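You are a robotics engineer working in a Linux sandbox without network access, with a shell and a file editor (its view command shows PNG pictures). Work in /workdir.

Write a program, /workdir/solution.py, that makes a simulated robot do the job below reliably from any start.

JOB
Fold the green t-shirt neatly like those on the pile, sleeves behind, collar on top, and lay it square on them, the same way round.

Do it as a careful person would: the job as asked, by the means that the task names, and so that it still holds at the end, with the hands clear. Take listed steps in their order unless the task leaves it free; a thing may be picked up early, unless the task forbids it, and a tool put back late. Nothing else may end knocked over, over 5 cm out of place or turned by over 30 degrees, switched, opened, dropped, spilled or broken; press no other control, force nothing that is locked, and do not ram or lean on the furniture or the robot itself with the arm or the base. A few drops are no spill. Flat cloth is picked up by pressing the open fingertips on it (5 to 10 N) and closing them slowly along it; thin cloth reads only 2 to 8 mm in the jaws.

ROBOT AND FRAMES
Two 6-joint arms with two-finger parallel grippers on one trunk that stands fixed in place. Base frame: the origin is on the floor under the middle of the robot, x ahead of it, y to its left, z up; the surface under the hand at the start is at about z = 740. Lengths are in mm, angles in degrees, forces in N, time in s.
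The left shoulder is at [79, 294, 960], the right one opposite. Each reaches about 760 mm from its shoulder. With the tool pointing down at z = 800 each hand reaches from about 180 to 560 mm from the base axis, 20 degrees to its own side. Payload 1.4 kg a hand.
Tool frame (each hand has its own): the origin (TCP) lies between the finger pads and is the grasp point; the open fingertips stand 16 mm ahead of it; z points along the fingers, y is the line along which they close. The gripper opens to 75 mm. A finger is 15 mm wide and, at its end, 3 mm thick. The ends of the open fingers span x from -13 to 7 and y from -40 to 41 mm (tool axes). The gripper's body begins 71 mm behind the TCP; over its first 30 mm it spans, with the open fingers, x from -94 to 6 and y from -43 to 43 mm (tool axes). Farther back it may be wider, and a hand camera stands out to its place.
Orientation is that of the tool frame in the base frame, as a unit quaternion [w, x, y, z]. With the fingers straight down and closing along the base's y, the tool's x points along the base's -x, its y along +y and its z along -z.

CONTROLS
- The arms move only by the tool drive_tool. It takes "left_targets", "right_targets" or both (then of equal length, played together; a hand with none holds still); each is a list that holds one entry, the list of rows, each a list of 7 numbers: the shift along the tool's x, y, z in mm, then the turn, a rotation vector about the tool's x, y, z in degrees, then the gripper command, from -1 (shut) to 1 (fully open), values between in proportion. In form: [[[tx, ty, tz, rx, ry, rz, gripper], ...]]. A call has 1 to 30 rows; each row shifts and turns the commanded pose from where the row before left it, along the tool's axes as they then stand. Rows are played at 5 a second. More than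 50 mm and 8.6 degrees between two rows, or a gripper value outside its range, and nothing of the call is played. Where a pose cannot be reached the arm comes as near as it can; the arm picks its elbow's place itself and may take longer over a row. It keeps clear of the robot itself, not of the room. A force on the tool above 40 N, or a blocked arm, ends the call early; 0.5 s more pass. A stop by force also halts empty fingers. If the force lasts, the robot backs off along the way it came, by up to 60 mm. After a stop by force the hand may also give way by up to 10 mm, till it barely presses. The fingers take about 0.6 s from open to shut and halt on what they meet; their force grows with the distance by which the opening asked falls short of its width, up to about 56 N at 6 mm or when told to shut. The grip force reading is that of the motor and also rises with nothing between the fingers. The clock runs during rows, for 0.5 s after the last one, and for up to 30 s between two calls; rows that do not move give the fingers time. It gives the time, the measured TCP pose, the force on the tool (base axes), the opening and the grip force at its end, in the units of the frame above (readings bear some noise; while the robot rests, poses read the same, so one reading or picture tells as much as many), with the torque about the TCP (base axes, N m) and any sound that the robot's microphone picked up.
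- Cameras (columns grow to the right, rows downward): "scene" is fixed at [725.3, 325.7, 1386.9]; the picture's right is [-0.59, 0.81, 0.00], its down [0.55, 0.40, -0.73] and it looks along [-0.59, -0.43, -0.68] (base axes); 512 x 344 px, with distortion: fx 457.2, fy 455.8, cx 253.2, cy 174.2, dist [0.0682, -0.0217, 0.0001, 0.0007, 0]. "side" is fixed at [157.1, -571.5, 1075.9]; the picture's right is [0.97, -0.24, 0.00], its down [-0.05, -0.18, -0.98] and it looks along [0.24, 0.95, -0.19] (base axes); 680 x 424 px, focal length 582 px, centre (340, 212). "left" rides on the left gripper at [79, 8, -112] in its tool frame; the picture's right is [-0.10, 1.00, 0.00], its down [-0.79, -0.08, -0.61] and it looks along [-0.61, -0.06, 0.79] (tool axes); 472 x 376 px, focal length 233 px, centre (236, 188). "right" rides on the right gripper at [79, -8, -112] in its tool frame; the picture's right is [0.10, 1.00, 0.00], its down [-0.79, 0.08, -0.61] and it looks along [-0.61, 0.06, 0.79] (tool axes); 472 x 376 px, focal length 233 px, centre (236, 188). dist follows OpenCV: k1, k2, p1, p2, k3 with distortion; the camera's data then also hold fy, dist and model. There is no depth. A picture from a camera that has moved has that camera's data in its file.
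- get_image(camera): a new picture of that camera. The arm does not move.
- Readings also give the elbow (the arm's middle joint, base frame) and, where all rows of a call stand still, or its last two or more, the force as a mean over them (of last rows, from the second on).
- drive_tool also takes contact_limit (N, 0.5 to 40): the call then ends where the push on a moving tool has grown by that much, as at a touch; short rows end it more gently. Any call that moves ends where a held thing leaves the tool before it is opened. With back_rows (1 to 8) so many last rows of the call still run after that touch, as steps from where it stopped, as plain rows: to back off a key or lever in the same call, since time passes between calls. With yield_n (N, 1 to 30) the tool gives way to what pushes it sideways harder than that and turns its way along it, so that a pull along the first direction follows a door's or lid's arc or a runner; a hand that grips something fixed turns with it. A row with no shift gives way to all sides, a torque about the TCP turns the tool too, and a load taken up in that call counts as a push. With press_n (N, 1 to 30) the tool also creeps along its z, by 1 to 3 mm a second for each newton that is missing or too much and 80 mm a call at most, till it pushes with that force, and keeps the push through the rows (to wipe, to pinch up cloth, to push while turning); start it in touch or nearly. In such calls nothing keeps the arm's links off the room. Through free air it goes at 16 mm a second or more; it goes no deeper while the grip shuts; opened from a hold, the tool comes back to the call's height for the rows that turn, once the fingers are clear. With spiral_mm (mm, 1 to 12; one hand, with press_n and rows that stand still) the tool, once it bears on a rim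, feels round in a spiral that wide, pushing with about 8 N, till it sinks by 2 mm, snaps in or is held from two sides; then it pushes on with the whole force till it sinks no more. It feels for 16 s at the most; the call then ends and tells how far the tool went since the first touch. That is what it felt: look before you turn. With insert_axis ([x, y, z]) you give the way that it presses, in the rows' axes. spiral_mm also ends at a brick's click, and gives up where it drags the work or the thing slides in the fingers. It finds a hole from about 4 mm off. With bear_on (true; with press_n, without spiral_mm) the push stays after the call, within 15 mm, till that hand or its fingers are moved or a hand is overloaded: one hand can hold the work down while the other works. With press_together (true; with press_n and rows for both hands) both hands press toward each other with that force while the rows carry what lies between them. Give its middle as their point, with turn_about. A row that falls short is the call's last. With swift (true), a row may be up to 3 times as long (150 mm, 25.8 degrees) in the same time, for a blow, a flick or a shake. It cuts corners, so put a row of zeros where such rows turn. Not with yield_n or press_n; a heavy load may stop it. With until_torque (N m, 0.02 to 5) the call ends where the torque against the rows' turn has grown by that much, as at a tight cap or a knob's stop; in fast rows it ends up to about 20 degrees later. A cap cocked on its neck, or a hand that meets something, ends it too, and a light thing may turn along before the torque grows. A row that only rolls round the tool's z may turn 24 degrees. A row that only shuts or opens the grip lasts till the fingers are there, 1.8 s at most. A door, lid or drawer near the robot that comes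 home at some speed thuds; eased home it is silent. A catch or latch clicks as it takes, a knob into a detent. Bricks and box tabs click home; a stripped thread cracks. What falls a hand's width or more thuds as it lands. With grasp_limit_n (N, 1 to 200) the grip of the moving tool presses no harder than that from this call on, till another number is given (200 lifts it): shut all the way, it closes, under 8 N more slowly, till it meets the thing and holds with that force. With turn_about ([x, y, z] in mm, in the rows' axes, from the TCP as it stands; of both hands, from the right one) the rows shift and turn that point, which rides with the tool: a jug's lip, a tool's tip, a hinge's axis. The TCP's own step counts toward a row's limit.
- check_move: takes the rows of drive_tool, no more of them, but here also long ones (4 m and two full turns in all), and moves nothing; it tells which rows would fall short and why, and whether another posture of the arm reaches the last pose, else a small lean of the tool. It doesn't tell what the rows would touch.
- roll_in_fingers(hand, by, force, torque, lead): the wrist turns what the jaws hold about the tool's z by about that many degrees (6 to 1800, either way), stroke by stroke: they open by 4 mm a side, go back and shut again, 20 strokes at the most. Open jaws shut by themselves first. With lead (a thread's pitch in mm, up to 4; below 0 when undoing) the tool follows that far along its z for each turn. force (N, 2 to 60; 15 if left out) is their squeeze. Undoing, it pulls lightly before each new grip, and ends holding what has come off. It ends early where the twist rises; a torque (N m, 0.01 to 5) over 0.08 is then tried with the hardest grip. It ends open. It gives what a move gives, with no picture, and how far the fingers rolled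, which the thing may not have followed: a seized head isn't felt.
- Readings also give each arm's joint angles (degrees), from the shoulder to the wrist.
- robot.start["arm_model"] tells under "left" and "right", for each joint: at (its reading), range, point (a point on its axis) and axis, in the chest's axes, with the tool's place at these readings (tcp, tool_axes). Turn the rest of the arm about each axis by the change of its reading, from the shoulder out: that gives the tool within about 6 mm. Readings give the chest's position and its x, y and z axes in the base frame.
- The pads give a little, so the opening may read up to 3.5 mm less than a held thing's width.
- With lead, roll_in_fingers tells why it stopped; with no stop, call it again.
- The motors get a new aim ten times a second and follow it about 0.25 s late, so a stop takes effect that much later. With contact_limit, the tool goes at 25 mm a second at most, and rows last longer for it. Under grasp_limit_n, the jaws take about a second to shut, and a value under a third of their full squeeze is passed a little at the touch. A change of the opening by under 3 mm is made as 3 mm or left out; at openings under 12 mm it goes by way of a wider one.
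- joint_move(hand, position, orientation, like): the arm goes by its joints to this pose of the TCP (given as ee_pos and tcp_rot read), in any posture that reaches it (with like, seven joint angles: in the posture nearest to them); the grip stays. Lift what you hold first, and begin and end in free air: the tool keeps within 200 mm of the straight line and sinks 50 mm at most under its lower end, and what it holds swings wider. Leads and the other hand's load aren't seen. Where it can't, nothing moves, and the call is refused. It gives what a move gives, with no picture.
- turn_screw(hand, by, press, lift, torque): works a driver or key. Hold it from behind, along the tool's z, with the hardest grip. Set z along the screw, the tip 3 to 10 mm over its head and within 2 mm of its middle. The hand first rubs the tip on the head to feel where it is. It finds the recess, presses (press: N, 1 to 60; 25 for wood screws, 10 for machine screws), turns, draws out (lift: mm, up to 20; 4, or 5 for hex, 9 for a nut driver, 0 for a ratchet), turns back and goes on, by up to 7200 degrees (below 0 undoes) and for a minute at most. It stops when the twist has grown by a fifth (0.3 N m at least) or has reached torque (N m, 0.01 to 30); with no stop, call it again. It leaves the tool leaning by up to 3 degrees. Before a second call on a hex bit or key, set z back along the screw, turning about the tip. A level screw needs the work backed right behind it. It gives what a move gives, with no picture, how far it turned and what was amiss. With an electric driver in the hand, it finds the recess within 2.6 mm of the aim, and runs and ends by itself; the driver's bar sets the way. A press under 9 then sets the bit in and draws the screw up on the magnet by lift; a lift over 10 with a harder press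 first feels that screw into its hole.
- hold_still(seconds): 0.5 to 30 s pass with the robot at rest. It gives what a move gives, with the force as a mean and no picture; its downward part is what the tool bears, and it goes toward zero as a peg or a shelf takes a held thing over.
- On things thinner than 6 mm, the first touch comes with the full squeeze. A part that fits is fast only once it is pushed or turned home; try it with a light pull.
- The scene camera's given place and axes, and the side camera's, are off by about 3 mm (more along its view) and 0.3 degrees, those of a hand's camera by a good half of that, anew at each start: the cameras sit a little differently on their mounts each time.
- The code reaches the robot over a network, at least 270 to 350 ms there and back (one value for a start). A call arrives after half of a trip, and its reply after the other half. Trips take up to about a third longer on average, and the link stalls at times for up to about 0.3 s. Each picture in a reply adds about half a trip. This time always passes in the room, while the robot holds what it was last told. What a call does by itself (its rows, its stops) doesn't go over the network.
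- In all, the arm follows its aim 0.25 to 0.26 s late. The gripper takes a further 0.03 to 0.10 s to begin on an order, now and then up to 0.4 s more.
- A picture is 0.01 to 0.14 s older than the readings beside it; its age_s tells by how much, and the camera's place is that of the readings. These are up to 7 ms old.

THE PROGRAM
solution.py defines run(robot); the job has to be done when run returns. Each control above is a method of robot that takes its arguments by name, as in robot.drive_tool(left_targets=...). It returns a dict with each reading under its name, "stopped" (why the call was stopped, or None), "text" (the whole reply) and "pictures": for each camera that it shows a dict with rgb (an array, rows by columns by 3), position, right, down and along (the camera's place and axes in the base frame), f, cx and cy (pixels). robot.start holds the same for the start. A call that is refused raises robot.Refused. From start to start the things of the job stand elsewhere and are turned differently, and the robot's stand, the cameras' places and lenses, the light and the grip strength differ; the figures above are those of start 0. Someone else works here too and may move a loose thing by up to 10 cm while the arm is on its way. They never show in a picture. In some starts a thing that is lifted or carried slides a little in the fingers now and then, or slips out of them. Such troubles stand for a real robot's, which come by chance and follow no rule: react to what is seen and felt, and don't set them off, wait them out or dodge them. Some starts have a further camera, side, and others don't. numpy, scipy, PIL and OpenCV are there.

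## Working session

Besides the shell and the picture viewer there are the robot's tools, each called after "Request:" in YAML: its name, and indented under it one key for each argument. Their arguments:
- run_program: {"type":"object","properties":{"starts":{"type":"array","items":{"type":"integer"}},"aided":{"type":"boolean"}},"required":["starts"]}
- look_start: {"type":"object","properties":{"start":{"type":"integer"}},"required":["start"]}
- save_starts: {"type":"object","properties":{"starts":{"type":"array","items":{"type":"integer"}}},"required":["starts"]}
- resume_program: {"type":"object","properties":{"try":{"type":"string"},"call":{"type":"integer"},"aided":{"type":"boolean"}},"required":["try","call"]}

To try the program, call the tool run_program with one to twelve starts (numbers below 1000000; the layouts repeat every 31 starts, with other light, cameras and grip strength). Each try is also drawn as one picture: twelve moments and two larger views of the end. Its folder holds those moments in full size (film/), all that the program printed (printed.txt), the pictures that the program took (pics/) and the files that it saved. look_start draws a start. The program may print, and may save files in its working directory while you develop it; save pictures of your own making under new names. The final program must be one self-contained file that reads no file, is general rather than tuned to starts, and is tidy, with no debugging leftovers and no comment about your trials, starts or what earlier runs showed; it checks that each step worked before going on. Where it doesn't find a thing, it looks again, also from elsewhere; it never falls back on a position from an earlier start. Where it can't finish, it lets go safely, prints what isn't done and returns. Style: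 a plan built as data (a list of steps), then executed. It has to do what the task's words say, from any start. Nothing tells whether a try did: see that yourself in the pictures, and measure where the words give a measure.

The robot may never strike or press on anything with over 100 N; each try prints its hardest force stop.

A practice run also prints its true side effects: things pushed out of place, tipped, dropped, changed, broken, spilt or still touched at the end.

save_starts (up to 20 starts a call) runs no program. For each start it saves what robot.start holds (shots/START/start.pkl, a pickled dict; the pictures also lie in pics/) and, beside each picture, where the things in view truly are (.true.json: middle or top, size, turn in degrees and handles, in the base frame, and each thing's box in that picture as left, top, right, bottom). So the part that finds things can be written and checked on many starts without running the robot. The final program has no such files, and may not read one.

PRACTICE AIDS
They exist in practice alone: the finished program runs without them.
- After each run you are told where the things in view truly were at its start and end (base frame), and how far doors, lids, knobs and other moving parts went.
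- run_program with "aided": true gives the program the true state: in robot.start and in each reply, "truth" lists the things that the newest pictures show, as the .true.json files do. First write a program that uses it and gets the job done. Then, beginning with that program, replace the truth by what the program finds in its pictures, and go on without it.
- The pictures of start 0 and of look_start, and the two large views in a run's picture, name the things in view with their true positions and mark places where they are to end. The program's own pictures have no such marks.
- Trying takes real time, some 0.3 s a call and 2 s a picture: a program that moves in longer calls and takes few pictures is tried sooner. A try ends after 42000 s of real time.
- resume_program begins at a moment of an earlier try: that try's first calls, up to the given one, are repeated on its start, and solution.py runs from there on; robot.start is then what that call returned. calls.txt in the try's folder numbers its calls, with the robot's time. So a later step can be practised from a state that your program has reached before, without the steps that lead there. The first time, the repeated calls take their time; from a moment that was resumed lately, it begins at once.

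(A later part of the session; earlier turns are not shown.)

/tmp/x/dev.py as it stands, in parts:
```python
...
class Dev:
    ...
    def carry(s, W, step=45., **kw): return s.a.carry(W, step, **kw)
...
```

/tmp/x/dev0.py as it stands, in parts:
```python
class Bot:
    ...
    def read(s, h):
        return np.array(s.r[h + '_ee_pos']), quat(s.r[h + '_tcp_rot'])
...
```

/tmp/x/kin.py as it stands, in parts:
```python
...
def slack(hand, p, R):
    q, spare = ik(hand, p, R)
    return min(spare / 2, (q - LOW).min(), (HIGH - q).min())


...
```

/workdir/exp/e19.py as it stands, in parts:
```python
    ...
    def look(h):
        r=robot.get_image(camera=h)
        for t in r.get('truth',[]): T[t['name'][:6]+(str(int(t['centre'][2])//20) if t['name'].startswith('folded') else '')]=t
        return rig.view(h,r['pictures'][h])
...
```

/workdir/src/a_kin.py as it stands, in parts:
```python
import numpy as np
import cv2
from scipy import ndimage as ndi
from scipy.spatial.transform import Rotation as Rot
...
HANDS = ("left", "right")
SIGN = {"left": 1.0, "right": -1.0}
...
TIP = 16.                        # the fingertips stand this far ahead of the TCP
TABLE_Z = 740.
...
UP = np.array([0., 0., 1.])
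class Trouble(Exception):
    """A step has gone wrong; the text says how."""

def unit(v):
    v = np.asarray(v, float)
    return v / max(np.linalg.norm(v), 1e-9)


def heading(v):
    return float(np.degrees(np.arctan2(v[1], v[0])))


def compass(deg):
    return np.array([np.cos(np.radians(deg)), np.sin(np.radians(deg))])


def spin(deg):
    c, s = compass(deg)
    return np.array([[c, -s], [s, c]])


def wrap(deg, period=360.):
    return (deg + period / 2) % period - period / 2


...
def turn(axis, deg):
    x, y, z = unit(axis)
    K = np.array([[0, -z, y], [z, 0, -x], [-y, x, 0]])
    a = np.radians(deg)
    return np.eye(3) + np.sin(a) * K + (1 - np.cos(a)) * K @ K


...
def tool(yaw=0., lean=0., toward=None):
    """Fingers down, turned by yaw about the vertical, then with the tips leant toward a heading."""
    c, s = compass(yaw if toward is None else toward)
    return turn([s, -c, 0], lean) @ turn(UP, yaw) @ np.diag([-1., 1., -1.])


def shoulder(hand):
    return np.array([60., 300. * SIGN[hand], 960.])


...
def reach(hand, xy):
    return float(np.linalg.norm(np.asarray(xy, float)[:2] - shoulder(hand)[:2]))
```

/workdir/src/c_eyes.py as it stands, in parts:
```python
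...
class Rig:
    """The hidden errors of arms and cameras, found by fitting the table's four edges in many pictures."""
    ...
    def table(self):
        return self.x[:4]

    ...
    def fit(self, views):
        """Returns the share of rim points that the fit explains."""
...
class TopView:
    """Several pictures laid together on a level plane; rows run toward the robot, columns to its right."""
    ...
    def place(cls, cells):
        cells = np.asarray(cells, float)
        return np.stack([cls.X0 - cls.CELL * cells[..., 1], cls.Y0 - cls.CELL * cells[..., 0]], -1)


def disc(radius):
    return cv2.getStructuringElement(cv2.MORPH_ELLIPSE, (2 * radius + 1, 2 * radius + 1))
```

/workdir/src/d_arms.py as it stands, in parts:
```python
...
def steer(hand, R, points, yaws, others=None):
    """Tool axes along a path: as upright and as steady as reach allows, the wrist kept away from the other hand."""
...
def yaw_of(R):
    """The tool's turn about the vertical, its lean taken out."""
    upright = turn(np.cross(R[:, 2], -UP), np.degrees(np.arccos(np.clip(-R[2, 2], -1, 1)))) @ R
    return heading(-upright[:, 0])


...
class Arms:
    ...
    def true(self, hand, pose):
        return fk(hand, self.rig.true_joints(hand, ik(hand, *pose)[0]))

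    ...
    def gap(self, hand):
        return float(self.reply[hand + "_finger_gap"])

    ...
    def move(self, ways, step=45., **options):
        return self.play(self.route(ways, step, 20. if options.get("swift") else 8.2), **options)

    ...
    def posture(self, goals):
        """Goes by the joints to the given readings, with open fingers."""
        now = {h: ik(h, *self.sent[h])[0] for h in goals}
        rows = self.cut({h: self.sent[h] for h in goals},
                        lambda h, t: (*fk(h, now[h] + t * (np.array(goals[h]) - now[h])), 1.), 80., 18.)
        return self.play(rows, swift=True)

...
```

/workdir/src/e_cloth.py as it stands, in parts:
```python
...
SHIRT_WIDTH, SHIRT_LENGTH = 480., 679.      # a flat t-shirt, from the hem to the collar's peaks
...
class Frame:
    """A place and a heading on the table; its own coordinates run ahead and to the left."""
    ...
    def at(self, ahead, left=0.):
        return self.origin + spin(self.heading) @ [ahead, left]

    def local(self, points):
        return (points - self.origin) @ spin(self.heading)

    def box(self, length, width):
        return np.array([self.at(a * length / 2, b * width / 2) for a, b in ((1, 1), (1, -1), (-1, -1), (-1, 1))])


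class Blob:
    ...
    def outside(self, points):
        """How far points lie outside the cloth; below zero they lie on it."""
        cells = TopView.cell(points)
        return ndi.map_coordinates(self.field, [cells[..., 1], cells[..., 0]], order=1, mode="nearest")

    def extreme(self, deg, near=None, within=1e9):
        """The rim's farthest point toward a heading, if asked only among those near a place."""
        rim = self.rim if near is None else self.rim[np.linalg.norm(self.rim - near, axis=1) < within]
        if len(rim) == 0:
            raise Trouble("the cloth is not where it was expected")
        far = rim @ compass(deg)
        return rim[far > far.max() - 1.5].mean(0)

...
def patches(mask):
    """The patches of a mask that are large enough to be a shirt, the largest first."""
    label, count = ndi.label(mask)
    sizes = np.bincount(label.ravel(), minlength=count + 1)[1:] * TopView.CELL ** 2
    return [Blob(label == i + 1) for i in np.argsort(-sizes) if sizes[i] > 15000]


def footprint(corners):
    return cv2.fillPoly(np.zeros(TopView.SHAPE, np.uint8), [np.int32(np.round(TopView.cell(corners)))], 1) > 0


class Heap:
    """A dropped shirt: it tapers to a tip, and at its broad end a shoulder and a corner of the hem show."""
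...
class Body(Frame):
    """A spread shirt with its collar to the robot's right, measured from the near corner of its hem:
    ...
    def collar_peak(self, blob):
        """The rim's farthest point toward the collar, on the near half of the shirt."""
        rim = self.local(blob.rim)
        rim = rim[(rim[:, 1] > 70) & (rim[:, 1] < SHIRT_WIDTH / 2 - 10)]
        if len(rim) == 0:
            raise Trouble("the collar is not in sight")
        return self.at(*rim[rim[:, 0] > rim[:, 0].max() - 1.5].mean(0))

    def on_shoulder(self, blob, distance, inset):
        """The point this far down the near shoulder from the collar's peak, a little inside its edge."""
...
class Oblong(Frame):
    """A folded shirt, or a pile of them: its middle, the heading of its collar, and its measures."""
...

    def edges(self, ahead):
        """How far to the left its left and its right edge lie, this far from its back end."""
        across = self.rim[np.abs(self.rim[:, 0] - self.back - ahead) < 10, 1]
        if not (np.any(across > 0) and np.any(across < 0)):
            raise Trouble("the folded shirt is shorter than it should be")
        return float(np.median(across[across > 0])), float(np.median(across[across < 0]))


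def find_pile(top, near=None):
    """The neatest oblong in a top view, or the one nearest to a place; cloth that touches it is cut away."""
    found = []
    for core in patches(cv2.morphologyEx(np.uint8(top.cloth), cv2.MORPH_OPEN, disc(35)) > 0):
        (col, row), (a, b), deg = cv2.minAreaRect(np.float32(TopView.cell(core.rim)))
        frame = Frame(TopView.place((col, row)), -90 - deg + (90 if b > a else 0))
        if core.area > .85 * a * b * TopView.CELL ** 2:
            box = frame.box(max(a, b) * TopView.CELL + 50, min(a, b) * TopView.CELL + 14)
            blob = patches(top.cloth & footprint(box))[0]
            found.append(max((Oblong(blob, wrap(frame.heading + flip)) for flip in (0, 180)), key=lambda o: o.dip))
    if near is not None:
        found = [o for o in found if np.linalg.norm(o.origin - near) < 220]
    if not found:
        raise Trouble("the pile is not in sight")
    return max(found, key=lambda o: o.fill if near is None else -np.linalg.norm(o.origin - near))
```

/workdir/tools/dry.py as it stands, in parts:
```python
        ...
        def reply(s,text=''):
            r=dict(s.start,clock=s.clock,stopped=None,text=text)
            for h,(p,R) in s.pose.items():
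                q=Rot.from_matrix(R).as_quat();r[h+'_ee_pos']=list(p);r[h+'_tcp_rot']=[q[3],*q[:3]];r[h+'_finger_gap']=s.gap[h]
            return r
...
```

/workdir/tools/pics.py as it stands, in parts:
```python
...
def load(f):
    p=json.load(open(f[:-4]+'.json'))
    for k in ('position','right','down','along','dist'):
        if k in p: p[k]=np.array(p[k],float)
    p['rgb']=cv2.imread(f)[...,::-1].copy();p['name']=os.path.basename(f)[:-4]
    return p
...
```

View /workdir/v/a.png

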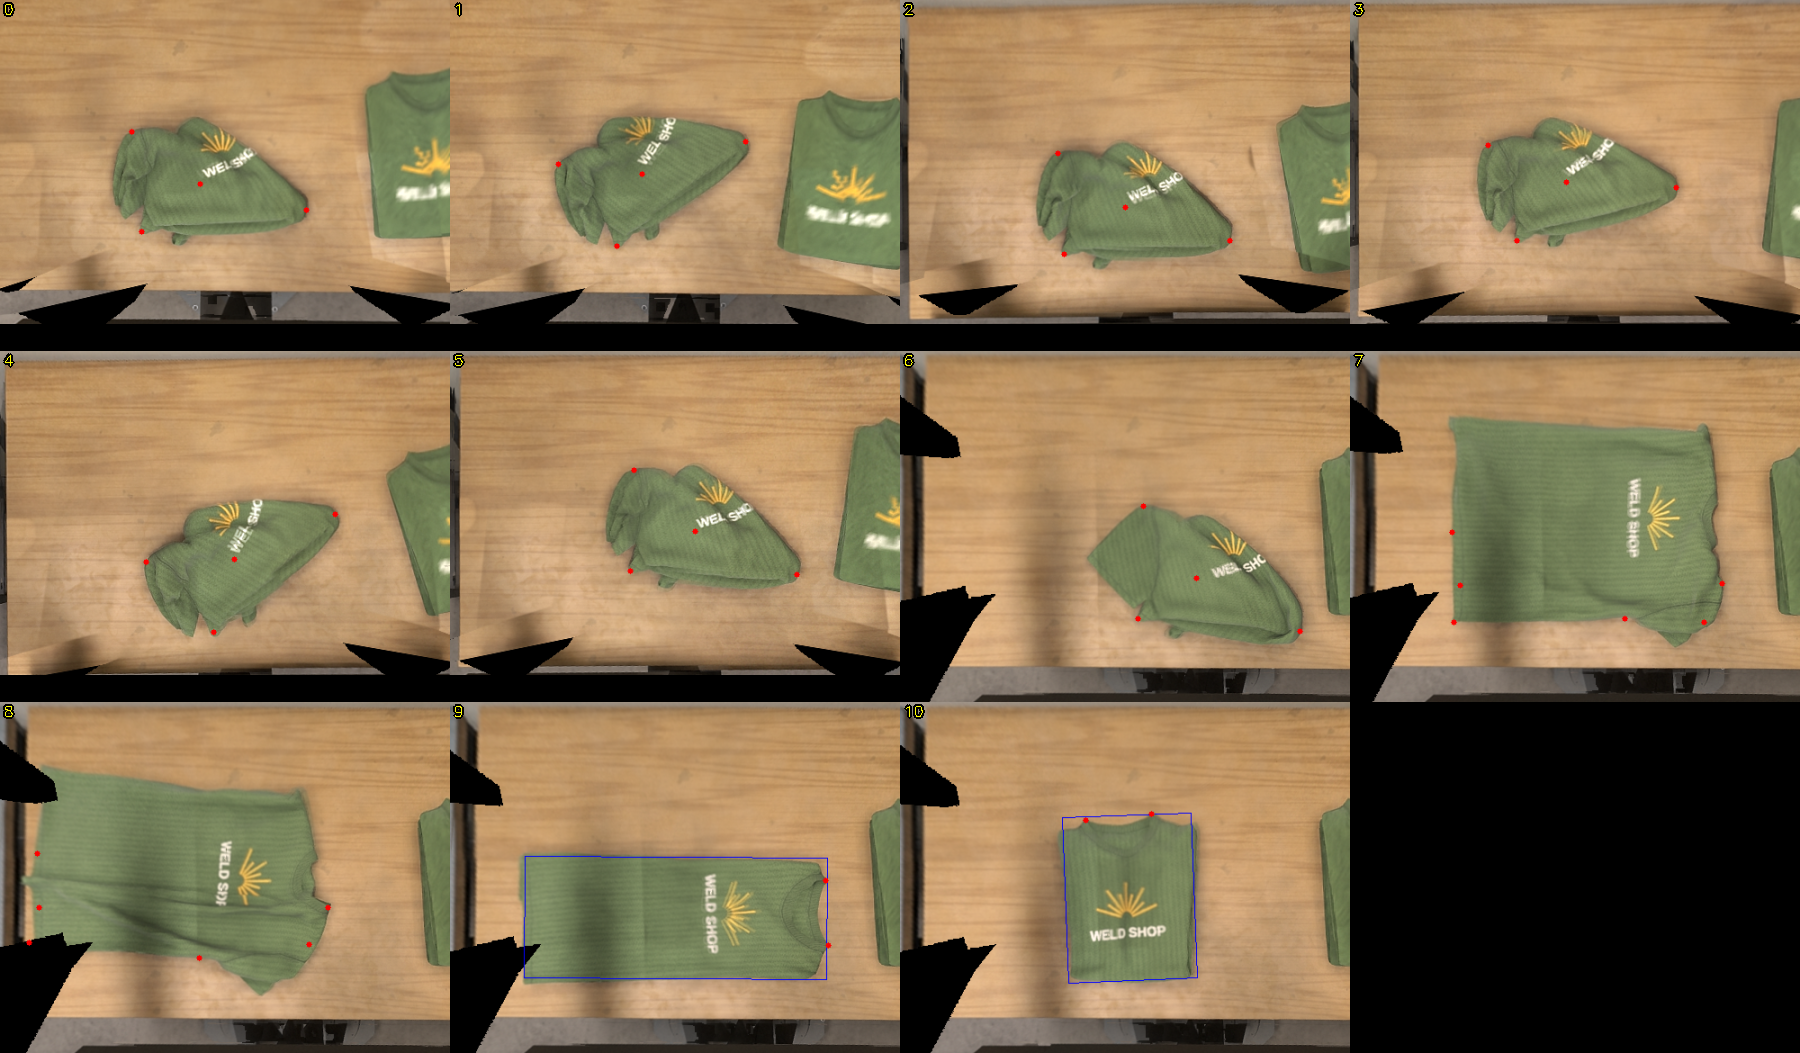

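```bash
cd /workdir && cat runs/023_start0/log.txt | cut -c1-220 | head -24; cat runs/025_start0/log.txt | cut -c1-220 | head -30; python3 - <<'E'
import json,glob,numpy as np
for n in range(31):
    T={}
    for f in glob.glob(f'shots/{n}/**/*.true.json',recursive=True):
        tr=json.load(open(f))
        if isinstance(tr,dict): tr=[v for v in tr.values() if isinstance(v,list)][0]
        for t in tr: T[t['name'][:6]+(str(int(t['centre'][2])//20) if t['name'].startswith('folded') else '')]=t
    if n==0: print({k:list(v) for k,v in T.items()})
    p=T.get('folded38');print(n,p and np.round(p['centre'][:2]),p and round(p['yaw']+90),end=' | ')
E
for d in runs/028_*; do head -1 $d/log.txt | cut -c20-60; done
```

```text
resumed 017_start0 154.8 [[2, 0, -1], [4, 0, -2]] {'left': 1.0, 'right': 1.0}
156.7s real   1 rows 4  | l [376, 394, 1090] lean 16 err [4, -2, -2] F [2, 1, 1] gap 75.0
pinch right [330, 165] asked 0 yaw 0 lean 20.0
158.8s real   1 rows 6  | r [325, 166, 854] lean 23 err [1, 1, -1] F [-6, -12, -3] gap 75.0
160.4s real  10 rows 4  | r [326, 169, 763] lean 20 err [1, 4, 18] F [2, 8, 6] gap 75.0
163.3s real  63 rows 8  | r [329, 174, 763] lean 21 err [4, 9, 18] F [4, 10, 5] gap 6.7
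165.8s real  56 rows 6  | r [332, 157, 769] lean 44 err [2, 2, -1] F [4, 5, -2] gap 6.5
check every row is in reach
pinch left [502, 165] asked 0 yaw 0 lean 0
168.0s real  52 rows 5  | l [501, 164, 859] lean 0 err [-1, -1, 3] F [-12, 4, -2] gap 75.0
169.6s real  46 rows 4  | l [506, 160, 762] lean 1 err [5, -5, 16] F [3, -1, 6] gap 75.0
172.5s real  74 rows 8  | l [505, 162, 763] lean 0 err [4, -3, 16] F [4, -2, 5] gap 5.9
174.6s real  52 rows 4  | l [503, 135, 871] lean 23 err [-1, 5, -9] F [2, 0, -2] gap 5.7 | r [330, 118, 879] lean 40 err [2, 3, -1] F [5, 5, 0] gap 6.5
178.4s real  73 rows 10  | l [513, 91, 1090] lean 33 err [-1, -3, -10] F [1, -2, 0] gap 5.5 | r [386, -35, 1098] lean 40 err [0, -1, -2] F [-8, -2, -7] gap 6.3
182.8s real  88 rows 11  | l [627, 207, 1132] lean 47 err [-3, -3, -3] F [-2, -1, -2] gap 5.5 | r [627, 33, 1133] lean 74 err [-3, 3, -2] F [1, 2, 1] gap 6.3
TRUTH [[623, 196, 809], [658, 105, 843], [641, 130, 878], [619, 146, 894]] [681, 154, 809] 0.07 1155.0
187.9s real  94 rows 13  | l [307, 208, 782] lean 18 err [7, -2, 4] F [3, 0, -1] gap 5.5 | r [305, 34, 784] lean 36 err [5, 4, 6] F [-1, -2, 2] gap 6.3
190.6s real  42 rows 5  | l [298, 210, 845] lean 17 err [-2, 0, -3] F [-1, 0, -3] gap 37.4 | r [300, 27, 842] lean 35 err [0, -3, -6] F [-1, -5, -1] gap 37.2
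193.7s real   2 rows 11  | l [406, 263, 1097] lean 17 err [0, -2, 1] F [-5, -1, -6] gap 74.5 | r [398, -253, 1088] lean 14 err [2, 1, -6] F [0, -1, -2] gap 75.0
195.9s real   1 rows 2  | l [397, 199, 1125] lean 26 err [0, 1, 1] F [-8, -2, -7] gap 74.5 | r [391, -203, 1113] lean 24 err [2, -2, -4] F [-2, 1, -3] gap 75.0
198.1s real   1 rows 2  | l [384, 97, 1122] lean 25 err [-3, 2, 3] F [-5, 2, -6] gap 74.5 | r [381, -106, 1111] lean 22 err [-2, -2, -1] F [-6, -2, -6] gap 75.0
TRUTH [[590, 207, 743], [573, 87, 742], [551, 131, 749], [523, 156, 748]] [627, 161, 742] 0.29 778.0
wall 799
resumed 023_start0 199.7 [[3, -1, -3], [2, 1, 0]] {'left': 1.0, 'right': 1.0}
201.7s real   2 rows 4  | l [375, 393, 1093] lean 16 err [3, -3, 1] F [6, 3, 5] gap 74.5
203.7s real   2 rows 6  | r [358, -302, 1081] lean 15 err [4, 3, 0] F [3, -1, 2] gap 75.0
PILE {38: array([ 508., -434.,    6.]), 37: array([ 511., -424.,    4.])}
206.0s real   2 rows 5  | r [509, -432, 865] lean 0 err [1, 2, 0] F [-10, 3, -2] gap 75.0
208.3s real   3 rows 7  | r [514, -434, 791] lean 1 err [6, 0, 24] F [5, -1, 8] gap 75.0
211.5s real   6 rows 12  | r [449, -244, 793] lean 6 err [30, -19, 26] F [7, -5, 11] gap 74.5
213.2s real   3 rows 4  | r [420, -229, 860] lean 0 err [0, -4, -5] F [-2, -1, -2] gap 75.0
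214.8s real   1 rows 4  | r [356, -302, 1081] lean 15 err [2, 2, 0] F [-2, 1, -4] gap 75.0
PILE {38: array([ 441., -244.,   13.]), 37: array([ 443., -235.,   10.])}
218.1s real   2 rows 10  | l [289, 222, 868] lean 21 err [3, 2, 3] F [1, 0, 2] gap 56.4 | r [287, 27, 867] lean 21 err [0, -6, 2] F [-4, -4, -2] gap 56.0
220.0s real  11 rows 5  | l [291, 220, 763] lean 21 err [4, 0, 12] F [-2, 2, 18] gap 56.6 | r [291, 34, 763] lean 22 err [4, 2, 12] F [-2, -3, 8] gap 56.0
223.6s real  73 rows 9  | l [315, 214, 763] lean 23 err [10, -5, 12] F [-6, 0, 14] gap 7.2 | r [307, 41, 764] lean 23 err [2, 9, 13] F [-4, -3, 4] gap 7.2
227.5s real  69 rows 10  | l [470, 164, 1050] lean 32 err [0, 4, 0] F [-10, 2, -6] gap 6.8 | r [467, -20, 1051] lean 28 err [-3, 0, 1] F [-2, -1, -2] gap 6.7
231.7s real  65 rows 12  | l [592, -112, 1170] lean 82 err [0, 5, -10] F [-12, 9, -9] gap 6.7 | r [629, -291, 1176] lean 67 err [-2, 1, -4] F [-11, 3, -9] gap 6.7
TRUTH [[608, -182, 861], [649, -225, 885], [622, -211, 926], [600, -191, 946]] [666, -178, 862] 0.07 1196.0
236.8s real  82 rows 14  | l [274, -192, 829] lean 54 err [9, 0, 12] F [2, 0, 1] gap 6.7 | r [311, -367, 818] lean 16 err [6, 1, 1] F [4, -1, -1] gap 6.5
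239.7s real  34 rows 5  | l [269, -189, 880] lean 52 err [4, 4, -7] F [-2, 6, -3] gap 37.6 | r [304, -368, 881] lean 15 err [-2, 0, -6] F [0, 1, -2] gap 37.4
242.7s real   2 rows 11  | l [409, 264, 1090] lean 16 err [3, -1, -5] F [-2, -1, -4] gap 74.7 | r [396, -255, 1093] lean 15 err [0, -1, 0] F [-4, 0, -5] gap 75.0
244.9s real   1 rows 2  | l [400, 198, 1121] lean 26 err [4, 0, -2] F [4, 1, 3] gap 74.7 | r [389, -205, 1116] lean 24 err [0, -3, -2] F [0, -2, 0] gap 75.0
247.2s real   1 rows 2  | l [386, 96, 1124] lean 25 err [0, 1, 4] F [-7, 1, -7] gap 74.7 | r [381, -105, 1111] lean 22 err [-1, -1, 0] F [-4, -2, -5] gap 75.0
TRUTH [[575, -174, 790], [582, -271, 790], [544, -238, 794], [514, -214, 788]] [607, -181, 781] 0.3 816.0
251.0s real   2 rows 6  | r [358, -301, 1080] lean 15 err [4, 3, -1] F [2, 0, 1] gap 75.0
PILE {38: array([ 441., -244.,   13.]), 37: array([ 443., -235.,   10.])}
wall 463
{'green ': ['name', 'centre', 'corners', 'top_z', 'own_corners', 'lies_open', 'neck', 'box']}
0 None None | 1 [ 423. -490.] 3 | 2 [ 462. -370.] -6 | 3 [ 451. -436.] 14 | 4 [ 439. -482.] 10 | 5 [ 495. -450.] -11 | 6 [ 454. -556.] -5 | 7 [ 482. -489.] 8 | 8 None None | 9 [ 484. -427.] 15 | 10 [ 505. -499.] -7 | 11 [ 461. -612.] 1 | 12 [ 495. -426.] -17 | 13 [ 508. -455.] 14 | 14 [ 405. -431.] -16 | 15 [ 477. -406.] 12 | 16 None None | 17 [ 544. -422.] 11 | 18 None None | 19 [ 379. -349.] 2 | 20 None None | 21 [ 473. -454.] -4 | 22 [ 431. -467.] -10 | 23 [ 549. -432.] 10 | 24 [ 443. -401.] -16 | 25 None None | 26 None None | 27 None None | 28 [ 426. -602.] -2 | 29 None None | 30 None None | s 4  | l [352, 298, 1078] lean 18 err [1,
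s 3  | l [350, 297, 1077] lean 17 err [-1
s 4  | l [352, 297, 1078] lean 18 err [1,
s 4  | l [349, 298, 1078] lean 18 err [-2
s 3  | l [353, 296, 1078] lean 18 err [2,
s 4  | l [352, 299, 1079] lean 18 err [1,
s 4  | l [352, 300, 1076] lean 18 err [1,
s 4  | l [351, 297, 1082] lean 18 err [0,
s 4  | l [355, 298, 1082] lean 19 err [4,
s 3  | l [351, 295, 1079] lean 18 err [0,
s 4  | l [354, 298, 1078] lean 18 err [3,
s 4  | l [349, 298, 1080] lean 18 err [-2
```

```bash
cd /workdir && python3 - <<'E'
import re
s=open('src/e_cloth.py').read()
s=s.replace('''def find_pile(top, near=None):
    """The neatest oblong in a top view, or the one nearest to a place; cloth that touches it is cut away."""
    found = []
    for core in patches(cv2.morphologyEx(np.uint8(top.cloth), cv2.MORPH_OPEN, disc(35)) > 0):''','''def find_pile(cloth, near=None):
    """The neatest oblong in a mask, or the one nearest to a place; cloth that touches it is cut away."""
    found = []
    for core in patches(cv2.morphologyEx(np.uint8(cloth), cv2.MORPH_OPEN, disc(35)) > 0):''')
s=s.replace("blob = patches(top.cloth & footprint(box))[0]","blob = patches(cloth & footprint(box))[0]")
s=s.replace('raise Trouble(','raise Again(')
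s=s.replace('''    def edges(self, ahead):''','''    def outline(self, margin=0.):
        return self.box(self.length + 2 * margin, self.width + 2 * margin)

    def edges(self, ahead):''')
open('src/e_cloth.py','w').write(s)
s=open('src/a_kin.py').read()
s=s.replace('''def unit(v):''','''class Again(Trouble):
    """Nothing is spoilt, but the step has to start over from a new look."""


def unit(v):''',1)
open('src/a_kin.py','w').write(s)
E
cat > src/f_hands.py <<'E'


# ---------------------------------------------------------------- handling cloth

PARKED = [-25, 5, 75, 84, 90, 60]
FULL_REACH = 668.           # from a shoulder, for a hand that may lean as it likes
NEAREST_X = 240.            # a hand keeps this far ahead of the trunk
HELD_GAP = 1.2              # the jaws read more than this on cloth


def tips_at(xy, z, R, grip=None):
    """The waypoint that puts the fingertips at a place."""
    return np.array([*xy, z]) - TIP * R[:, 2], R, grip


def pinch_axes(hand, xy, yaw, period=180.):
    """Axes that close along the table, as near to yaw and as upright as the arm's reach allows."""
    out = heading(xy - shoulder(hand)[:2])
    first = out - 110 + (yaw - out + 110) % 5
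    y, lean = (a.ravel() for a in np.meshgrid(first + np.arange(0, 220, 5.), np.arange(-30, 51, 5.)))
    R = np.array([tool(*c) for c in zip(y, lean)])
    ease = np.min([slack(hand, np.array([*xy, TABLE_Z + dz]) - TIP * R[:, :, 2], R) for dz in (-3, 45)], 0)
    cost = np.abs(wrap(y - yaw, period)) + .7 * np.abs(lean) + .15 * np.abs(y - out) + 8 * np.clip(4 - ease, 0, None)
    if ease.max() < 0:
        raise Trouble("the cloth is out of the %s hand's reach" % hand)
    return R[np.where(ease < 0, np.inf, cost).argmin()]


class Hands(Arms):
    """Pinching, carrying and laying down."""

    def holds(self, hand):
        return self.grip[hand] < -.9 and HELD_GAP < self.gap(hand) < 20

    def tips(self, hand):
        p, R = self.at(hand)
        return p + TIP * R[:, 2]

    def must(self, done):
        if not done and self.reply["stopped"]:
            raise Trouble("a move was stopped: %s" % self.reply["stopped"])

    def park(self, *hands):
        self.must(self.posture({h: PARKED for h in hands}))

    def hover(self, grasps, opening, z=TABLE_Z + 105):
        """grasps: for each hand the place and the axes that it is to come down with."""
        ways = {}
        for h, (xy, R) in grasps.items():
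            p, out = tips_at(xy, z, R)[0], heading(xy - shoulder(h)[:2])
            if slack(h, p, R) < 3:
                R = steer(h, R, [p], [out + wrap(yaw_of(R) - out)])[0]
            ways[h] = [(p, R, opening)]
        self.must(self.move(ways, 75., swift=True))

    def come_down(self, grasps, z):
        """Lowers the fingertips to just over z; returns the grasps, shifted by what the joints lag."""
        self.must(self.move({h: [tips_at(xy, z + dz, R) for dz in (45, 14)] for h, (xy, R) in grasps.items()}))
        return {h: (xy + .8 * np.clip(xy - self.tips(h)[:2], -10, 10), R) for h, (xy, R) in grasps.items()}

    def pinch(self, grasps, least=HELD_GAP, depth=10., sweep=(0., 0.)):
        """Presses the open fingertips on the cloth and closes them along it, moving on by sweep as they close."""
        opening = {h: self.grip[h] for h in grasps}
        grasps = self.come_down(grasps, TABLE_Z)
        for attempt in range(3):
            ways, z = {}, TABLE_Z - depth - 3 * attempt
            for h, (xy, R) in grasps.items():
                ways[h] = [tips_at(xy, TABLE_Z + 2, R), tips_at(xy, z, R)]
                for k, share in enumerate(np.minimum(np.arange(1, 9) / 7, 1)):
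                    grip = opening[h] - share * (1 + opening[h])
                    ways[h].append(tips_at(xy + share * np.array(sweep), z, R @ turn(UP, .25 * (-1) ** k), grip))
            self.move(ways)
            enough = least if attempt < 2 else HELD_GAP
            grasps = {h: g for h, g in grasps.items() if not (self.holds(h) and self.gap(h) > enough)}
            if not grasps:
                return
            self.must(self.move({h: [tips_at(xy, TABLE_Z + dz, R, opening[h]) for dz in (0, 3, 6, 14)]
                                 for h, (xy, R) in grasps.items()}))
        raise Again("the fingers did not get hold of the cloth")

    def haul(self, tracks):
        """Carries cloth along the tracks and checks that it is still held."""
        done = self.carry(tracks)
        if not all(self.holds(h) for h in tracks):
            raise Trouble("the cloth slipped out of the fingers")
        self.must(done)

    def haul_pair(self, way, span, twist=None):
        """way: places (x, y, z, heading) of the middle between the hands; twist: each hand's yaw against the heading."""
        self.haul({h: [(*Frame(w[:2], w[3]).at(0, SIGN[h] * span / 2), w[2], w[3] + twist[h]) for w in way]
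                   for h in HANDS})

    def span(self):
        return float(np.linalg.norm(self.at("left")[0] - self.at("right")[0]))

    def stretch(self, middle, span, longest, twist):
        """Draws the hands apart until the cloth between them is taut; returns its length."""
        for span in np.arange(span, longest, 22.):
            if span - self.span() < 0:
                continue
            self.haul_pair([(*middle, 0)], span, twist)
            if span - self.span() > 24:
                return self.span()
        raise Trouble("the hands do not hold the two ends of one edge")

    def release(self, *hands, opening=-.2):
        self.must(self.move({h: [(self.aim(h)[0] + UP * dz, self.aim(h)[1], opening) for dz in (1.5, 3, 6, 70)]
                             for h in hands}))
E
cat > src/g_routes.py <<'E'


# ---------------------------------------------------------------- planning where things go

EASY_REACH = 595.           # as far as a hand pinches without leaning much
GRIP_SPAN = 160.            # between the hands on a folded shirt
TRAIL = 350.                # a dragged heap swings round a point this far behind the fingers
PUSH_CURVE = .1             # degrees a millimetre that a pushed pile follows the hand's turn


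def excess(value):
    return np.clip(value, 0, None)


def outside_box(points, frame, length, width):
    """How far points lie outside an oblong; below zero they lie within it."""
    over = np.abs(frame.local(points)) - [length / 2, width / 2]
    return np.linalg.norm(excess(over), axis=-1) + np.minimum(over.max(-1), 0)


def plan_drag(heap, pile, near_edge):
    """Where to drag the heap's tip so that its shoulder comes within the right hand's reach."""
    def cost(shift):
        axis = heap.axis
        for _ in range(8):
            axis -= np.degrees(compass(axis + 90) @ shift / 8 / TRAIL)
        tip = heap.tip + shift
        shoulder_at, hem = tip + (np.array([heap.shoulder, heap.hem]) - heap.tip) @ spin(axis - heap.axis).T
        return (np.linalg.norm(shift) / 8 + excess(reach("right", shoulder_at) - EASY_REACH + 20)
                + 2 * excess(max(NEAREST_X + 5, near_edge + 15) - hem[0])
                + 3 * excess(max(NEAREST_X + 15, near_edge + 30) - tip[0])
                + 2 * excess(35 - outside_box(tip, pile, pile.length, pile.width)))

    return min((far * compass(heap.axis + 180 + off) for far in range(0, 281, 10) for off in range(-50, 51, 5)), key=cost)


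def plan_push(pile, home):
    """The poses of a pile pushed toward home. It goes square to its left edge and turns with the hand.
    Returns them with a measure of what is then left to wish for."""
    t = np.linspace(0, 1, 13)
    change, bulge = (a.reshape(-1, 1) for a in np.meshgrid(np.arange(-40, 41, 2.), np.arange(-12, 13, 2.)))
    turned = pile.heading + change * t + 4 * bulge * t * (1 - t)
    steps = np.moveaxis(compass((turned[:, 1:] + turned[:, :-1]) / 2 - 90), 0, -1) / (len(t) - 1)
    way, wanted = steps.sum(1), home.origin - pile.origin
    length = excess(way @ wanted / (way ** 2).sum(1))
    miss = np.linalg.norm(wanted - way * length[:, None], axis=1)
    bend = (np.abs(change) + 4 * np.abs(bulge))[:, 0]
    cost = np.hypot(miss, 1.6 * (turned[:, -1] - home.heading)) + .05 * bend + 10 * excess(bend - PUSH_CURVE * length)
    k = int(cost.argmin())
    places = pile.origin + np.vstack([[0, 0], np.cumsum(steps[k], 0)]) * length[k]
    return [Frame(p, deg) for p, deg in zip(places, turned[k])], float(cost[k])


def plan_staging(pile, packet, near_edge):
    """Where both hands can lay the shirt on the pile, clear of the shirt and on a way that leads back home."""
    corners = packet.outline()
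    rim = np.linspace(corners, np.roll(corners, 1, 0), 12).reshape(-1, 2)

    def strain(spot):
        return (3 * excess(reach("left", spot.at(175, GRIP_SPAN / 2)) - FULL_REACH - 4)
                + 3 * excess(NEAREST_X - spot.at(-160, GRIP_SPAN / 2)[0])
                + excess(near_edge - 10 - spot.box(pile.length, pile.width)[:, 0].min())
                + np.interp(outside_box(rim, spot, pile.length, pile.width).min(), [-50, 15, 25, 45], [400, 30, 6, 0]))

    spots = [Frame((x, y), deg) for x in range(380, 541, 10) for y in range(-300, -119, 10) for deg in range(-10, 31, 5)]
    spots = sorted(spots, key=strain)[:300]
    return min(spots, key=lambda spot: strain(spot) + plan_push(spot, pile)[1] + .1 * abs(spot.heading - pile.heading))
E
cat > src/h_job.py <<'E'


# ---------------------------------------------------------------- the job

SURVEY = [[0, 0, 80, 80, 90, 0], [0, 20, 60, 84, 75, -90], [0, 0, 80, 84, 120, -90], [0, 20, 110, 45, 115, -80],
          [-10, 35, 80, 50, 90, 20], [0, 15, 90, 70, 90, 30], [-20, 10, 70, 84, 90, 60], [0, 0, 80, 84, 90, 90],
          [0, 0, 80, 84, 70, 90], [20, 10, 70, 84, 74, 110]]
SWEEP = [{"left": [l, 22, 58, 84, 66, 90 + l], "right": [r, 22, 58, 84, 66, 90 + r]}
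         for l, r in ((14, -50), (-8, -30), (-30, -8), (-50, 14))]
OVER_PILE = [{"right": [-55, 25, 55, 84, 85, 35]}]
ELSEWHERE = [{h: q for h in HANDS} for q in ([-20, 5, 75, 84, 90, 0], [0, 5, 75, 84, 90, 90], [18, 10, 70, 84, 72, 108])]

FLAP = 81.                  # the side fold runs this far inside the seam
FOLDED_LENGTH = 362.        # from the collar's peaks to the cross fold


class Job:
    def __init__(self, robot):
        self.rig = Rig(robot.start)
        self.hands = Hands(robot, self.rig)
        self.views, self.thorough = None, False
        self.pile = self.home = self.packet = None
        self.pile_z = TABLE_Z + 39

    # ------------------------------------------------------------ looking

    def pictures(self, postures, hands=HANDS):
        views = []
        for goals in postures:
            goals = {h: q for h, q in goals.items() if h in hands}
            self.hands.must(self.hands.posture(goals))
            views += [self.hands.look(h) for h in goals]
        return views

    def top(self, z=TABLE_Z + 3):
        """The table from above; it is looked at anew if anything may have changed."""
        if self.views is None:
            self.views = self.pictures(OVER_PILE + SWEEP[::-1] + (ELSEWHERE if self.thorough else []))
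        return TopView(self.views, self.rig.table, z)

    def see_pile(self):
        cloth = self.top(self.pile_z).cloth
        if self.packet:
            cloth = cloth & ~footprint(self.packet.outline(12))
        self.pile = find_pile(cloth, self.pile.origin if self.pile else None)
        return self.pile

    def shirt_in(self, top):
        found = patches(top.cloth & ~footprint(self.pile.outline(16)))
        if not found or found[0].area < 50000:
            raise Again("the shirt is not in sight")
        return found[0]

    def see_shirt(self):
        self.see_pile()
        return self.shirt_in(self.top())

    def approach(self, grasps, opening, z=TABLE_Z + 3):
        """Hovers over the places of a grasp and checks there that the cloth still lies as it was seen."""
        before, self.views = self.top(z), None
        idle = [h for h in HANDS if h not in grasps]
        if idle:
            self.hands.park(*idle)
        self.hands.hover(grasps, opening, z + 102)
        hand, (xy, _) = next(iter(grasps.items()))
        now = TopView([self.hands.look(hand)], self.rig.table, z)
        changed = (now.cloth != before.cloth) & now.seen & before.seen & footprint(Frame(xy, 0).box(340, 340))
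        other = self.packet if z > TABLE_Z + 10 else self.pile
        if other:
            changed &= ~footprint(other.outline(70))
        if cv2.erode(np.uint8(changed), disc(6)).sum() > 60:
            raise Again("the cloth has been moved")

    # ------------------------------------------------------------ steps

    def calibrate(self):
        views = self.pictures([{h: q for h in HANDS} for q in SURVEY] + (ELSEWHERE if self.thorough else []))
        self.views = self.pictures(OVER_PILE + SWEEP[::-1])
        if self.rig.fit(views + self.views + [self.hands.look("scene")]) < .55:
            raise Again("the table's edges were not made out")

    def draw_heap_near(self):
        for _ in range(2):
            heap = Heap(self.see_shirt())
            shift = plan_drag(heap, self.pile, self.rig.table[0])
            if reach("right", heap.shoulder) < EASY_REACH + 10 or np.linalg.norm(shift) < 35:
                break
            xy = heap.tip + 20 * compass(heap.axis)
            grasp = {"right": (xy, pinch_axes("right", xy, heap.axis - 76))}
            self.approach(grasp, .8)
            self.hands.pinch(grasp)
            self.hands.haul({"right": [(*xy, 790), (*(xy + shift + 12 * unit(shift)), 790)]})
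            self.hands.release("right")
        if reach("right", Heap(self.see_shirt()).shoulder) > FULL_REACH:
            raise Again("the heap's shoulder is out of reach")

    def spread(self):
        """Hangs the shirt by one side, from shoulder and hem, and lays it out face up."""
        hands, heap = self.hands, Heap(self.see_shirt())
        xy = Frame(heap.shoulder, heap.shoulder_out).at(-16, -12)
        grasp = {"right": (xy, pinch_axes("right", xy, heap.shoulder_out))}
        twist = {"right": wrap(yaw_of(grasp["right"][1]) - heap.shoulder_out, 180)}
        self.approach(grasp, .6)
        hands.pinch(grasp)
        aside = xy + 95 * compass(heap.axis - 160)
        hands.haul({"right": [(*xy, 830), (*aside, 950)]})

        xy = heap.hem - 22 * compass(heap.hem_out)
        hands.hover({"left": (xy, pinch_axes("left", xy, heap.hem_out - 180))}, .3)
        close_up = patches(TopView([hands.look("left")], self.rig.table).cloth)
        if close_up and abs(close_up[0].outside(heap.hem[None])[0]) < 20:
            xy = close_up[0].extreme(heap.hem_out, heap.hem, 30) - 22 * compass(heap.hem_out)
        grasp = {"left": (xy, pinch_axes("left", xy, heap.hem_out - 180))}
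        twist["left"] = wrap(yaw_of(grasp["left"][1]) - heap.hem_out, 180)
        hands.pinch(grasp)

        y = max(self.pile.outline()[:, 1].max() + 375, min(60, self.rig.table[3] - 500))
        hands.haul({"right": [(aside[0], aside[1] - 40, 980), (420, y - 245, 1050, twist["right"])],
                    "left": [(*xy, 850), (420, y + 245, 1050, twist["left"])]})
        span = hands.stretch((420, y, 1050), 575, 720, twist) + 5
        hands.haul_pair([(380, y, 1290, 0), (275, y, 1280, 0)], span, twist)
        hands.haul_pair([(x, y, z, 0) for x, z in ((270, 1200), (380, 1080), (580, 880), (690, 785))], span, twist)
        hands.release(*HANDS)

    def see_body(self):
        blob = self.see_shirt()
        body = Body(blob)
        if body.fit < .6 or blob.area < .65 * SHIRT_WIDTH * SHIRT_LENGTH:
            raise Again("the shirt does not lie spread out")
        return blob, body

    def fold_sides(self):
        """Lifts the shirt by the near fold line, so that flap and sleeve fall behind, and lays it on its far flap."""
        hands, (blob, body) = self.hands, self.see_body()
        xy = body.at(16, FLAP)
        grasp = {"left": (xy, pinch_axes("left", xy, body.heading + 180))}
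        twist = {"left": yaw_of(grasp["left"][1]) - body.heading - 90}
        self.approach(grasp, .2)
        hands.pinch(grasp)
        dragged = 0.
        for _ in range(3):
            tucked = SHIRT_LENGTH - body.local(body.collar_peak(blob))[0]
            far = min(2 * tucked + 15, 260 - dragged)
            if tucked < 30 or far < 30:
                break
            dragged += far
            hands.haul({"left": [(*xy, 775), (*(xy + dragged * compass(body.heading + 187)), 775)]})
            body.origin = hands.tips("left")[:2] - spin(body.heading) @ [16, FLAP]
            blob = self.shirt_in(TopView(self.pictures(SWEEP[:0:-1], ["right"]), self.rig.table))

        xy = body.on_shoulder(blob, 90, 14)
        grasp = {"right": (xy, pinch_axes("right", xy, body.heading + 180))}
        twist["right"] = yaw_of(grasp["right"][1]) - body.heading - 90
        hands.hover(grasp, .2)
        hands.pinch(grasp)

        y = max(self.pile.outline()[:, 1].max() + 385, min(130, self.rig.table[3] - 350))
        hands.haul({h: [hands.aim(h)[0] + 60 * UP, (400, y + SIGN[h] * 305, 950, twist[h])] for h in HANDS})
        span = hands.stretch((400, y, 950), 655, 740, twist) - 4
        hands.haul_pair([(380, y, 1250, 0), (275, y, 1240, 0)], span, twist)
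        self.lay_doubled(y, span, twist)
        hands.release(*HANDS)

    def lay_doubled(self, y, span, twist):
        """Trails the hanging shirt's lower edge onto the table, then comes back over it."""
        low = {"left": 1041, "right": 1060}
        self.hands.haul({h: [(x, y + SIGN[h] * span / 2, z) for x, z in ((310, 1255), (345, 1243), (550, low[h]))]
                         for h in HANDS})
        way = ((470, 965), (400, 865), (375, 818), (300, 785), (288, 772))
        self.hands.haul_pair([(x, y, z, 0) for x, z in way], span, twist)

    def see_strip(self):
        strip = Oblong(self.see_shirt(), -90)
        if strip.length < SHIRT_LENGTH - 60 or strip.fill < .88:
            raise Again("the shirt does not lie as a straight strip")
        return strip

    def fold_across(self):
        """Lifts the strip by its cross fold, so that the hem falls behind, and lays it down with the collar away."""
        hands, strip = self.hands, self.see_strip()
        ahead = strip.length - FOLDED_LENGTH
        line = Frame(strip.at(strip.back + ahead, np.mean(strip.edges(ahead))), strip.heading)
        near, far, yaw = line.at(0, -GRIP_SPAN / 2), line.at(0, GRIP_SPAN / 2), line.heading + 90
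        grasp = {"right": (near, pinch_axes("right", near, yaw, 360))}
        self.approach(grasp, 1.)
        hands.pinch(grasp, 4.5)
        aside = tool(yaw + 10, 45, yaw + 80)
        hands.must(hands.move({"right": [(np.r_[line.at(10, -GRIP_SPAN / 2), 770], aside, None)]}))
        grasp = {"left": (far, pinch_axes("left", far, yaw, 360))}
        hands.hover(grasp, 1.)
        hands.pinch(grasp, 4.5)

        span, twist = GRIP_SPAN + 8, {"left": 90., "right": 90.}
        hands.must(hands.move({
            "left": [(np.r_[line.at(0, span / 2), 810], tool(yaw, 15, yaw - 40), None),
                     (np.r_[line.at(35, span / 2), 880], tool(yaw, 25, yaw - 50), None)],
            "right": [(np.r_[line.at(0, -span / 2), 810], aside, None),
                      (np.r_[line.at(50, -span / 2), 880], tool(yaw + 15, 40, yaw + 75), None)]}))
        x = max(self.rig.table[0] + 22, NEAREST_X + 5)
        y = shoulder("right")[1] + span / 2 + np.sqrt(FULL_REACH ** 2 - (x + 352 - shoulder("right")[0]) ** 2)
        hands.haul_pair([(420, 40, 1020, -70), (450, 30, 1100, -45), (530, y - 30, 1140, -15), (x + 352, y, 1135, 0)],
                        span, twist)
        hands.haul_pair([(x + 332, y, 1075, 0), (x + 57, y, 800, 0), (x + 22, y, 778, 0)], span, twist)
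        hands.release(*HANDS, opening=0.)

    def see_packet(self):
        self.packet = None
        packet = Oblong(self.see_shirt(), 0)
        if packet.length > self.pile.length + 90 or packet.fill < .85:
            raise Again("the shirt does not lie folded")
        self.packet = packet
        return packet

    def fetch_pile(self):
        """Slides the pile, under the open fingertips, to where both hands reach over it."""
        packet = self.see_packet()
        for _ in range(3):
            pile = self.see_pile()
            goal = plan_staging(pile, packet, self.rig.table[0]) if self.home is None else self.staging
            if np.linalg.norm(goal.origin - pile.origin) < 12 and abs(goal.heading - pile.heading) < 5:
                break
            self.slide(pile, goal)

    def slide(self, pile, goal):
        hands = self.hands
        way = np.linspace([*pile.origin, pile.heading], [*goal.origin, goal.heading], 7)
        for lean in range(0, 50, 5):
            axes = [tool(deg, lean) for deg in way[:, 2]]
            if min(slack("right", *tips_at(w[:2], self.pile_z + dz, R)[:2])
                   for w, R in zip(way, axes) for dz in (-28, 40)) > 3:
                break
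        self.approach({"right": (pile.origin, axes[0])}, 1., self.pile_z)
        self.home, self.staging = self.home or pile, goal
        for z in np.arange(self.pile_z + 10, TABLE_Z - 20, -12):
            hands.must(hands.move({"right": [tips_at(pile.origin, z, axes[0])]}, 25.))
            if hands.tips("right")[2] - z > 18:
                break
        self.pile_z, hold = hands.tips("right")[2], hands.tips("right")[:2] - pile.origin
        z, aim = self.pile_z - 26, goal.origin
        self.pile = pile.placed(goal)
        hands.must(hands.move({"right": [tips_at(w[:2], z, R) for w, R in zip(way, axes)]}, 22.))
        for _ in range(2):
            aim = aim + np.clip(goal.origin + hold - hands.tips("right")[:2], -35, 35)
            hands.must(hands.move({"right": [tips_at(aim, z, axes[-1])]}, 22.))
        hands.must(hands.move({"right": [tips_at(goal.origin + hold, self.pile_z + dz, axes[-1]) for dz in (-10, 8, 70)]}))

    def stack(self):
        """Takes the folded shirt by its fold and lays it on the pile, collar first."""
        hands, pile, packet = self.hands, self.see_pile(), self.packet
        middle, twist = np.mean(packet.edges(25)), {"left": -90., "right": 90.}
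        tilt = turn([*compass(packet.heading - 90), 0], 8)
        grasps = {h: (packet.at(packet.back + 8, middle + SIGN[h] * GRIP_SPAN / 2),
                      tilt @ tool(packet.heading + twist[h], 20)) for h in HANDS}
        self.approach(grasps, .5)
        hands.pinch(grasps, 4.5, 4., 16 * compass(packet.heading))

        def over_pile(ahead, z):
            return (*pile.at(ahead), z + self.pile_z - TABLE_Z, pile.heading)

        span, start = GRIP_SPAN + 4, packet.at(packet.back + 40, middle)
        hands.haul_pair([(*start, 830, packet.heading), (470, start[1] - 55, 1050, 0),
                         (530, start[1] - 150, 1170, pile.heading / 3), over_pile(175, 1141)], span, twist)
        end = 20 - packet.length / 2
        hands.haul_pair([over_pile(160, 1076), over_pile(end + 35, 801), over_pile(end, 778)], span, twist)
        self.packet = None
        hands.release(*HANDS, opening=0.)

    def return_pile(self):
        """Pushes the pile back to its place with the flat of the open fingers."""
        hands = self.hands
        for _ in range(4 if self.home else 0):
            pile = self.see_pile()
            way, _ = plan_push(pile, self.home)
            far = np.linalg.norm(way[-1].origin - pile.origin)
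            if far < 14:
                break
            way = way[:9:2] if far > 230 else way[::2]

            def beside(spot, out, z):
                return tips_at(spot.at(0, pile.width / 2 + 10 + out), z, tool(spot.heading + 90, -22), 1.)

            self.views = None
            hands.park("left")
            hands.must(hands.move({"right": [beside(pile, 35, self.pile_z + 85)]}, 75., swift=True))
            hands.must(hands.move({"right": [beside(pile, 35, TABLE_Z + dz) for dz in (50, 25, 12, 3)]}))
            self.pile = pile.placed(way[-1])
            hands.must(hands.move({"right": [beside(spot, 0, TABLE_Z + 3) for spot in way]}, 22.))
            hands.must(hands.move({"right": [beside(way[-1], 30, TABLE_Z + 10), beside(way[-1], 45, self.pile_z + 85)]}))

    def let_go(self):
        """Lowers whatever is still held onto the middle of the table, and takes both hands away."""
        hands = self.hands
        holding = [h for h in HANDS if hands.holds(h)]
        if holding:
            middle = np.mean([hands.at(h)[0] for h in holding], axis=0)
            shift = np.array([np.clip(middle[0], 400, 520), np.clip(middle[1], 0, 200), middle[2]]) - middle
            hands.carry({h: [hands.at(h)[0] + shift, (*(hands.at(h)[0] + shift)[:2], 790)] for h in holding})
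            hands.release(*holding)
        low = [h for h in HANDS if hands.at(h)[0][2] < self.pile_z + 50]
        if low:
            hands.carry({h: [hands.at(h)[0] + 25 * UP, hands.at(h)[0] + 110 * UP] for h in low}, grip=1.)
        hands.park(*HANDS)
E
cat > src/i_plan.py <<'E'


# ---------------------------------------------------------------- the plan

# Each step: what it is for, how it is done, and how it is checked.
PLAN = [
    ("calibrate arms and cameras on the table's edges", Job.calibrate, Job.see_shirt),
    ("bring the heap within reach", Job.draw_heap_near, None),
    ("spread the shirt out", Job.spread, Job.see_body),
    ("fold the sides and sleeves behind", Job.fold_sides, Job.see_strip),
    ("fold the hem behind", Job.fold_across, Job.see_packet),
    ("bring the pile within reach", Job.fetch_pile, None),
    ("lay the shirt on the pile", Job.stack, None),
]
# These are done even when the plan breaks off.
CLOSING = [
    ("put the pile back in its place", Job.return_pile, None),
    ("take the hands away", Job.let_go, None),
]


def attempt(job, action):
    """Runs an action; if it asks for a new look, it gets one from more places, twice at most."""
    for retry in range(3):
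        try:
            return action(job)
        except Again:
            if retry == 2:
                raise
            job.let_go()
            job.views, job.thorough = None, True


def execute(job, steps):
    """Returns True if every step was done and passed its check."""
    for k, (purpose, *actions) in enumerate(steps):
        try:
            for action in filter(None, actions):
                job.thorough = False
                attempt(job, action)
        except (Trouble, job.hands.robot.Refused) as trouble:
            print("Not done: %s (%s)." % ("; ".join(step[0] for step in steps[k:]), trouble))
            job.let_go()
            job.views = None
            return False
    return True


def run(robot):
    job = Job(robot)
    if execute(job, PLAN) & execute(job, CLOSING):
        print("The shirt is folded and lies on the pile.")
E
python3 - <<'E'
s=open('/workdir/src/e_cloth.py').read()
s=s.replace('''    def outline(self, margin=0.):''','''    def placed(self, spot):
        """The same thing, expected at another spot."""
        other = copy.copy(self)
        other.origin, other.heading = spot.origin, spot.heading
        return other

    def outline(self, margin=0.):''')
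open('/workdir/src/e_cloth.py','w').write(s)
s=open('/workdir/src/a_kin.py').read()
s=s.replace("import numpy as np\nimport cv2\n","import copy\n\nimport cv2\nimport numpy as np\n")
open('/workdir/src/a_kin.py','w').write(s)
E
cat tools/pics.py
```

```text
import json,glob,cv2,numpy as np,os
def load(f):
    p=json.load(open(f[:-4]+'.json'))
    for k in ('position','right','down','along','dist'):
        if k in p: p[k]=np.array(p[k],float)
    p['rgb']=cv2.imread(f)[...,::-1].copy();p['name']=os.path.basename(f)[:-4]
    return p
def proj(p,P):
    d=np.asarray(P,float)-p['position'];z=d@p['along'];z=np.where(z>1,z,np.nan);x=d@p['right']/z;y=d@p['down']/z
    if 'dist' in p:
        k1,k2,p1,p2,k3=p['dist'];r=x*x+y*y;k=1+k1*r+k2*r*r+k3*r**3;k=np.where(r<1.5,k,np.nan)
        x,y=x*k+2*p1*x*y+p2*(r+2*x*x),y*k+p1*(r+2*y*y)+2*p2*x*y
    return np.stack([p['f']*x+p['cx'],p.get('fy',p['f'])*y+p['cy']],-1)
def ortho(p,z=740,res=2.,x0=900,x1=50,y0=750,y1=-900):
    X,Y=np.meshgrid(np.arange(x0,x1,-res),np.arange(y0,y1,-res),indexing='ij')
    uv=np.nan_to_num(proj(p,np.stack([X,Y,X*0+z],-1)),nan=-9).astype(np.float32)
    return cv2.remap(p['rgb'],uv[...,0],uv[...,1],cv2.INTER_LINEAR)[...,::-1].copy()
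def grid(im,res=2.,x0=900,y0=750):
    for x in range(0,1000,100):
        for y in range(-900,800,100):
            cv2.drawMarker(im,(int((y0-y)/res),int((x0-x)/res)),(0,0,255) if y==0 else (255,0,0),0,5)
    return im
```

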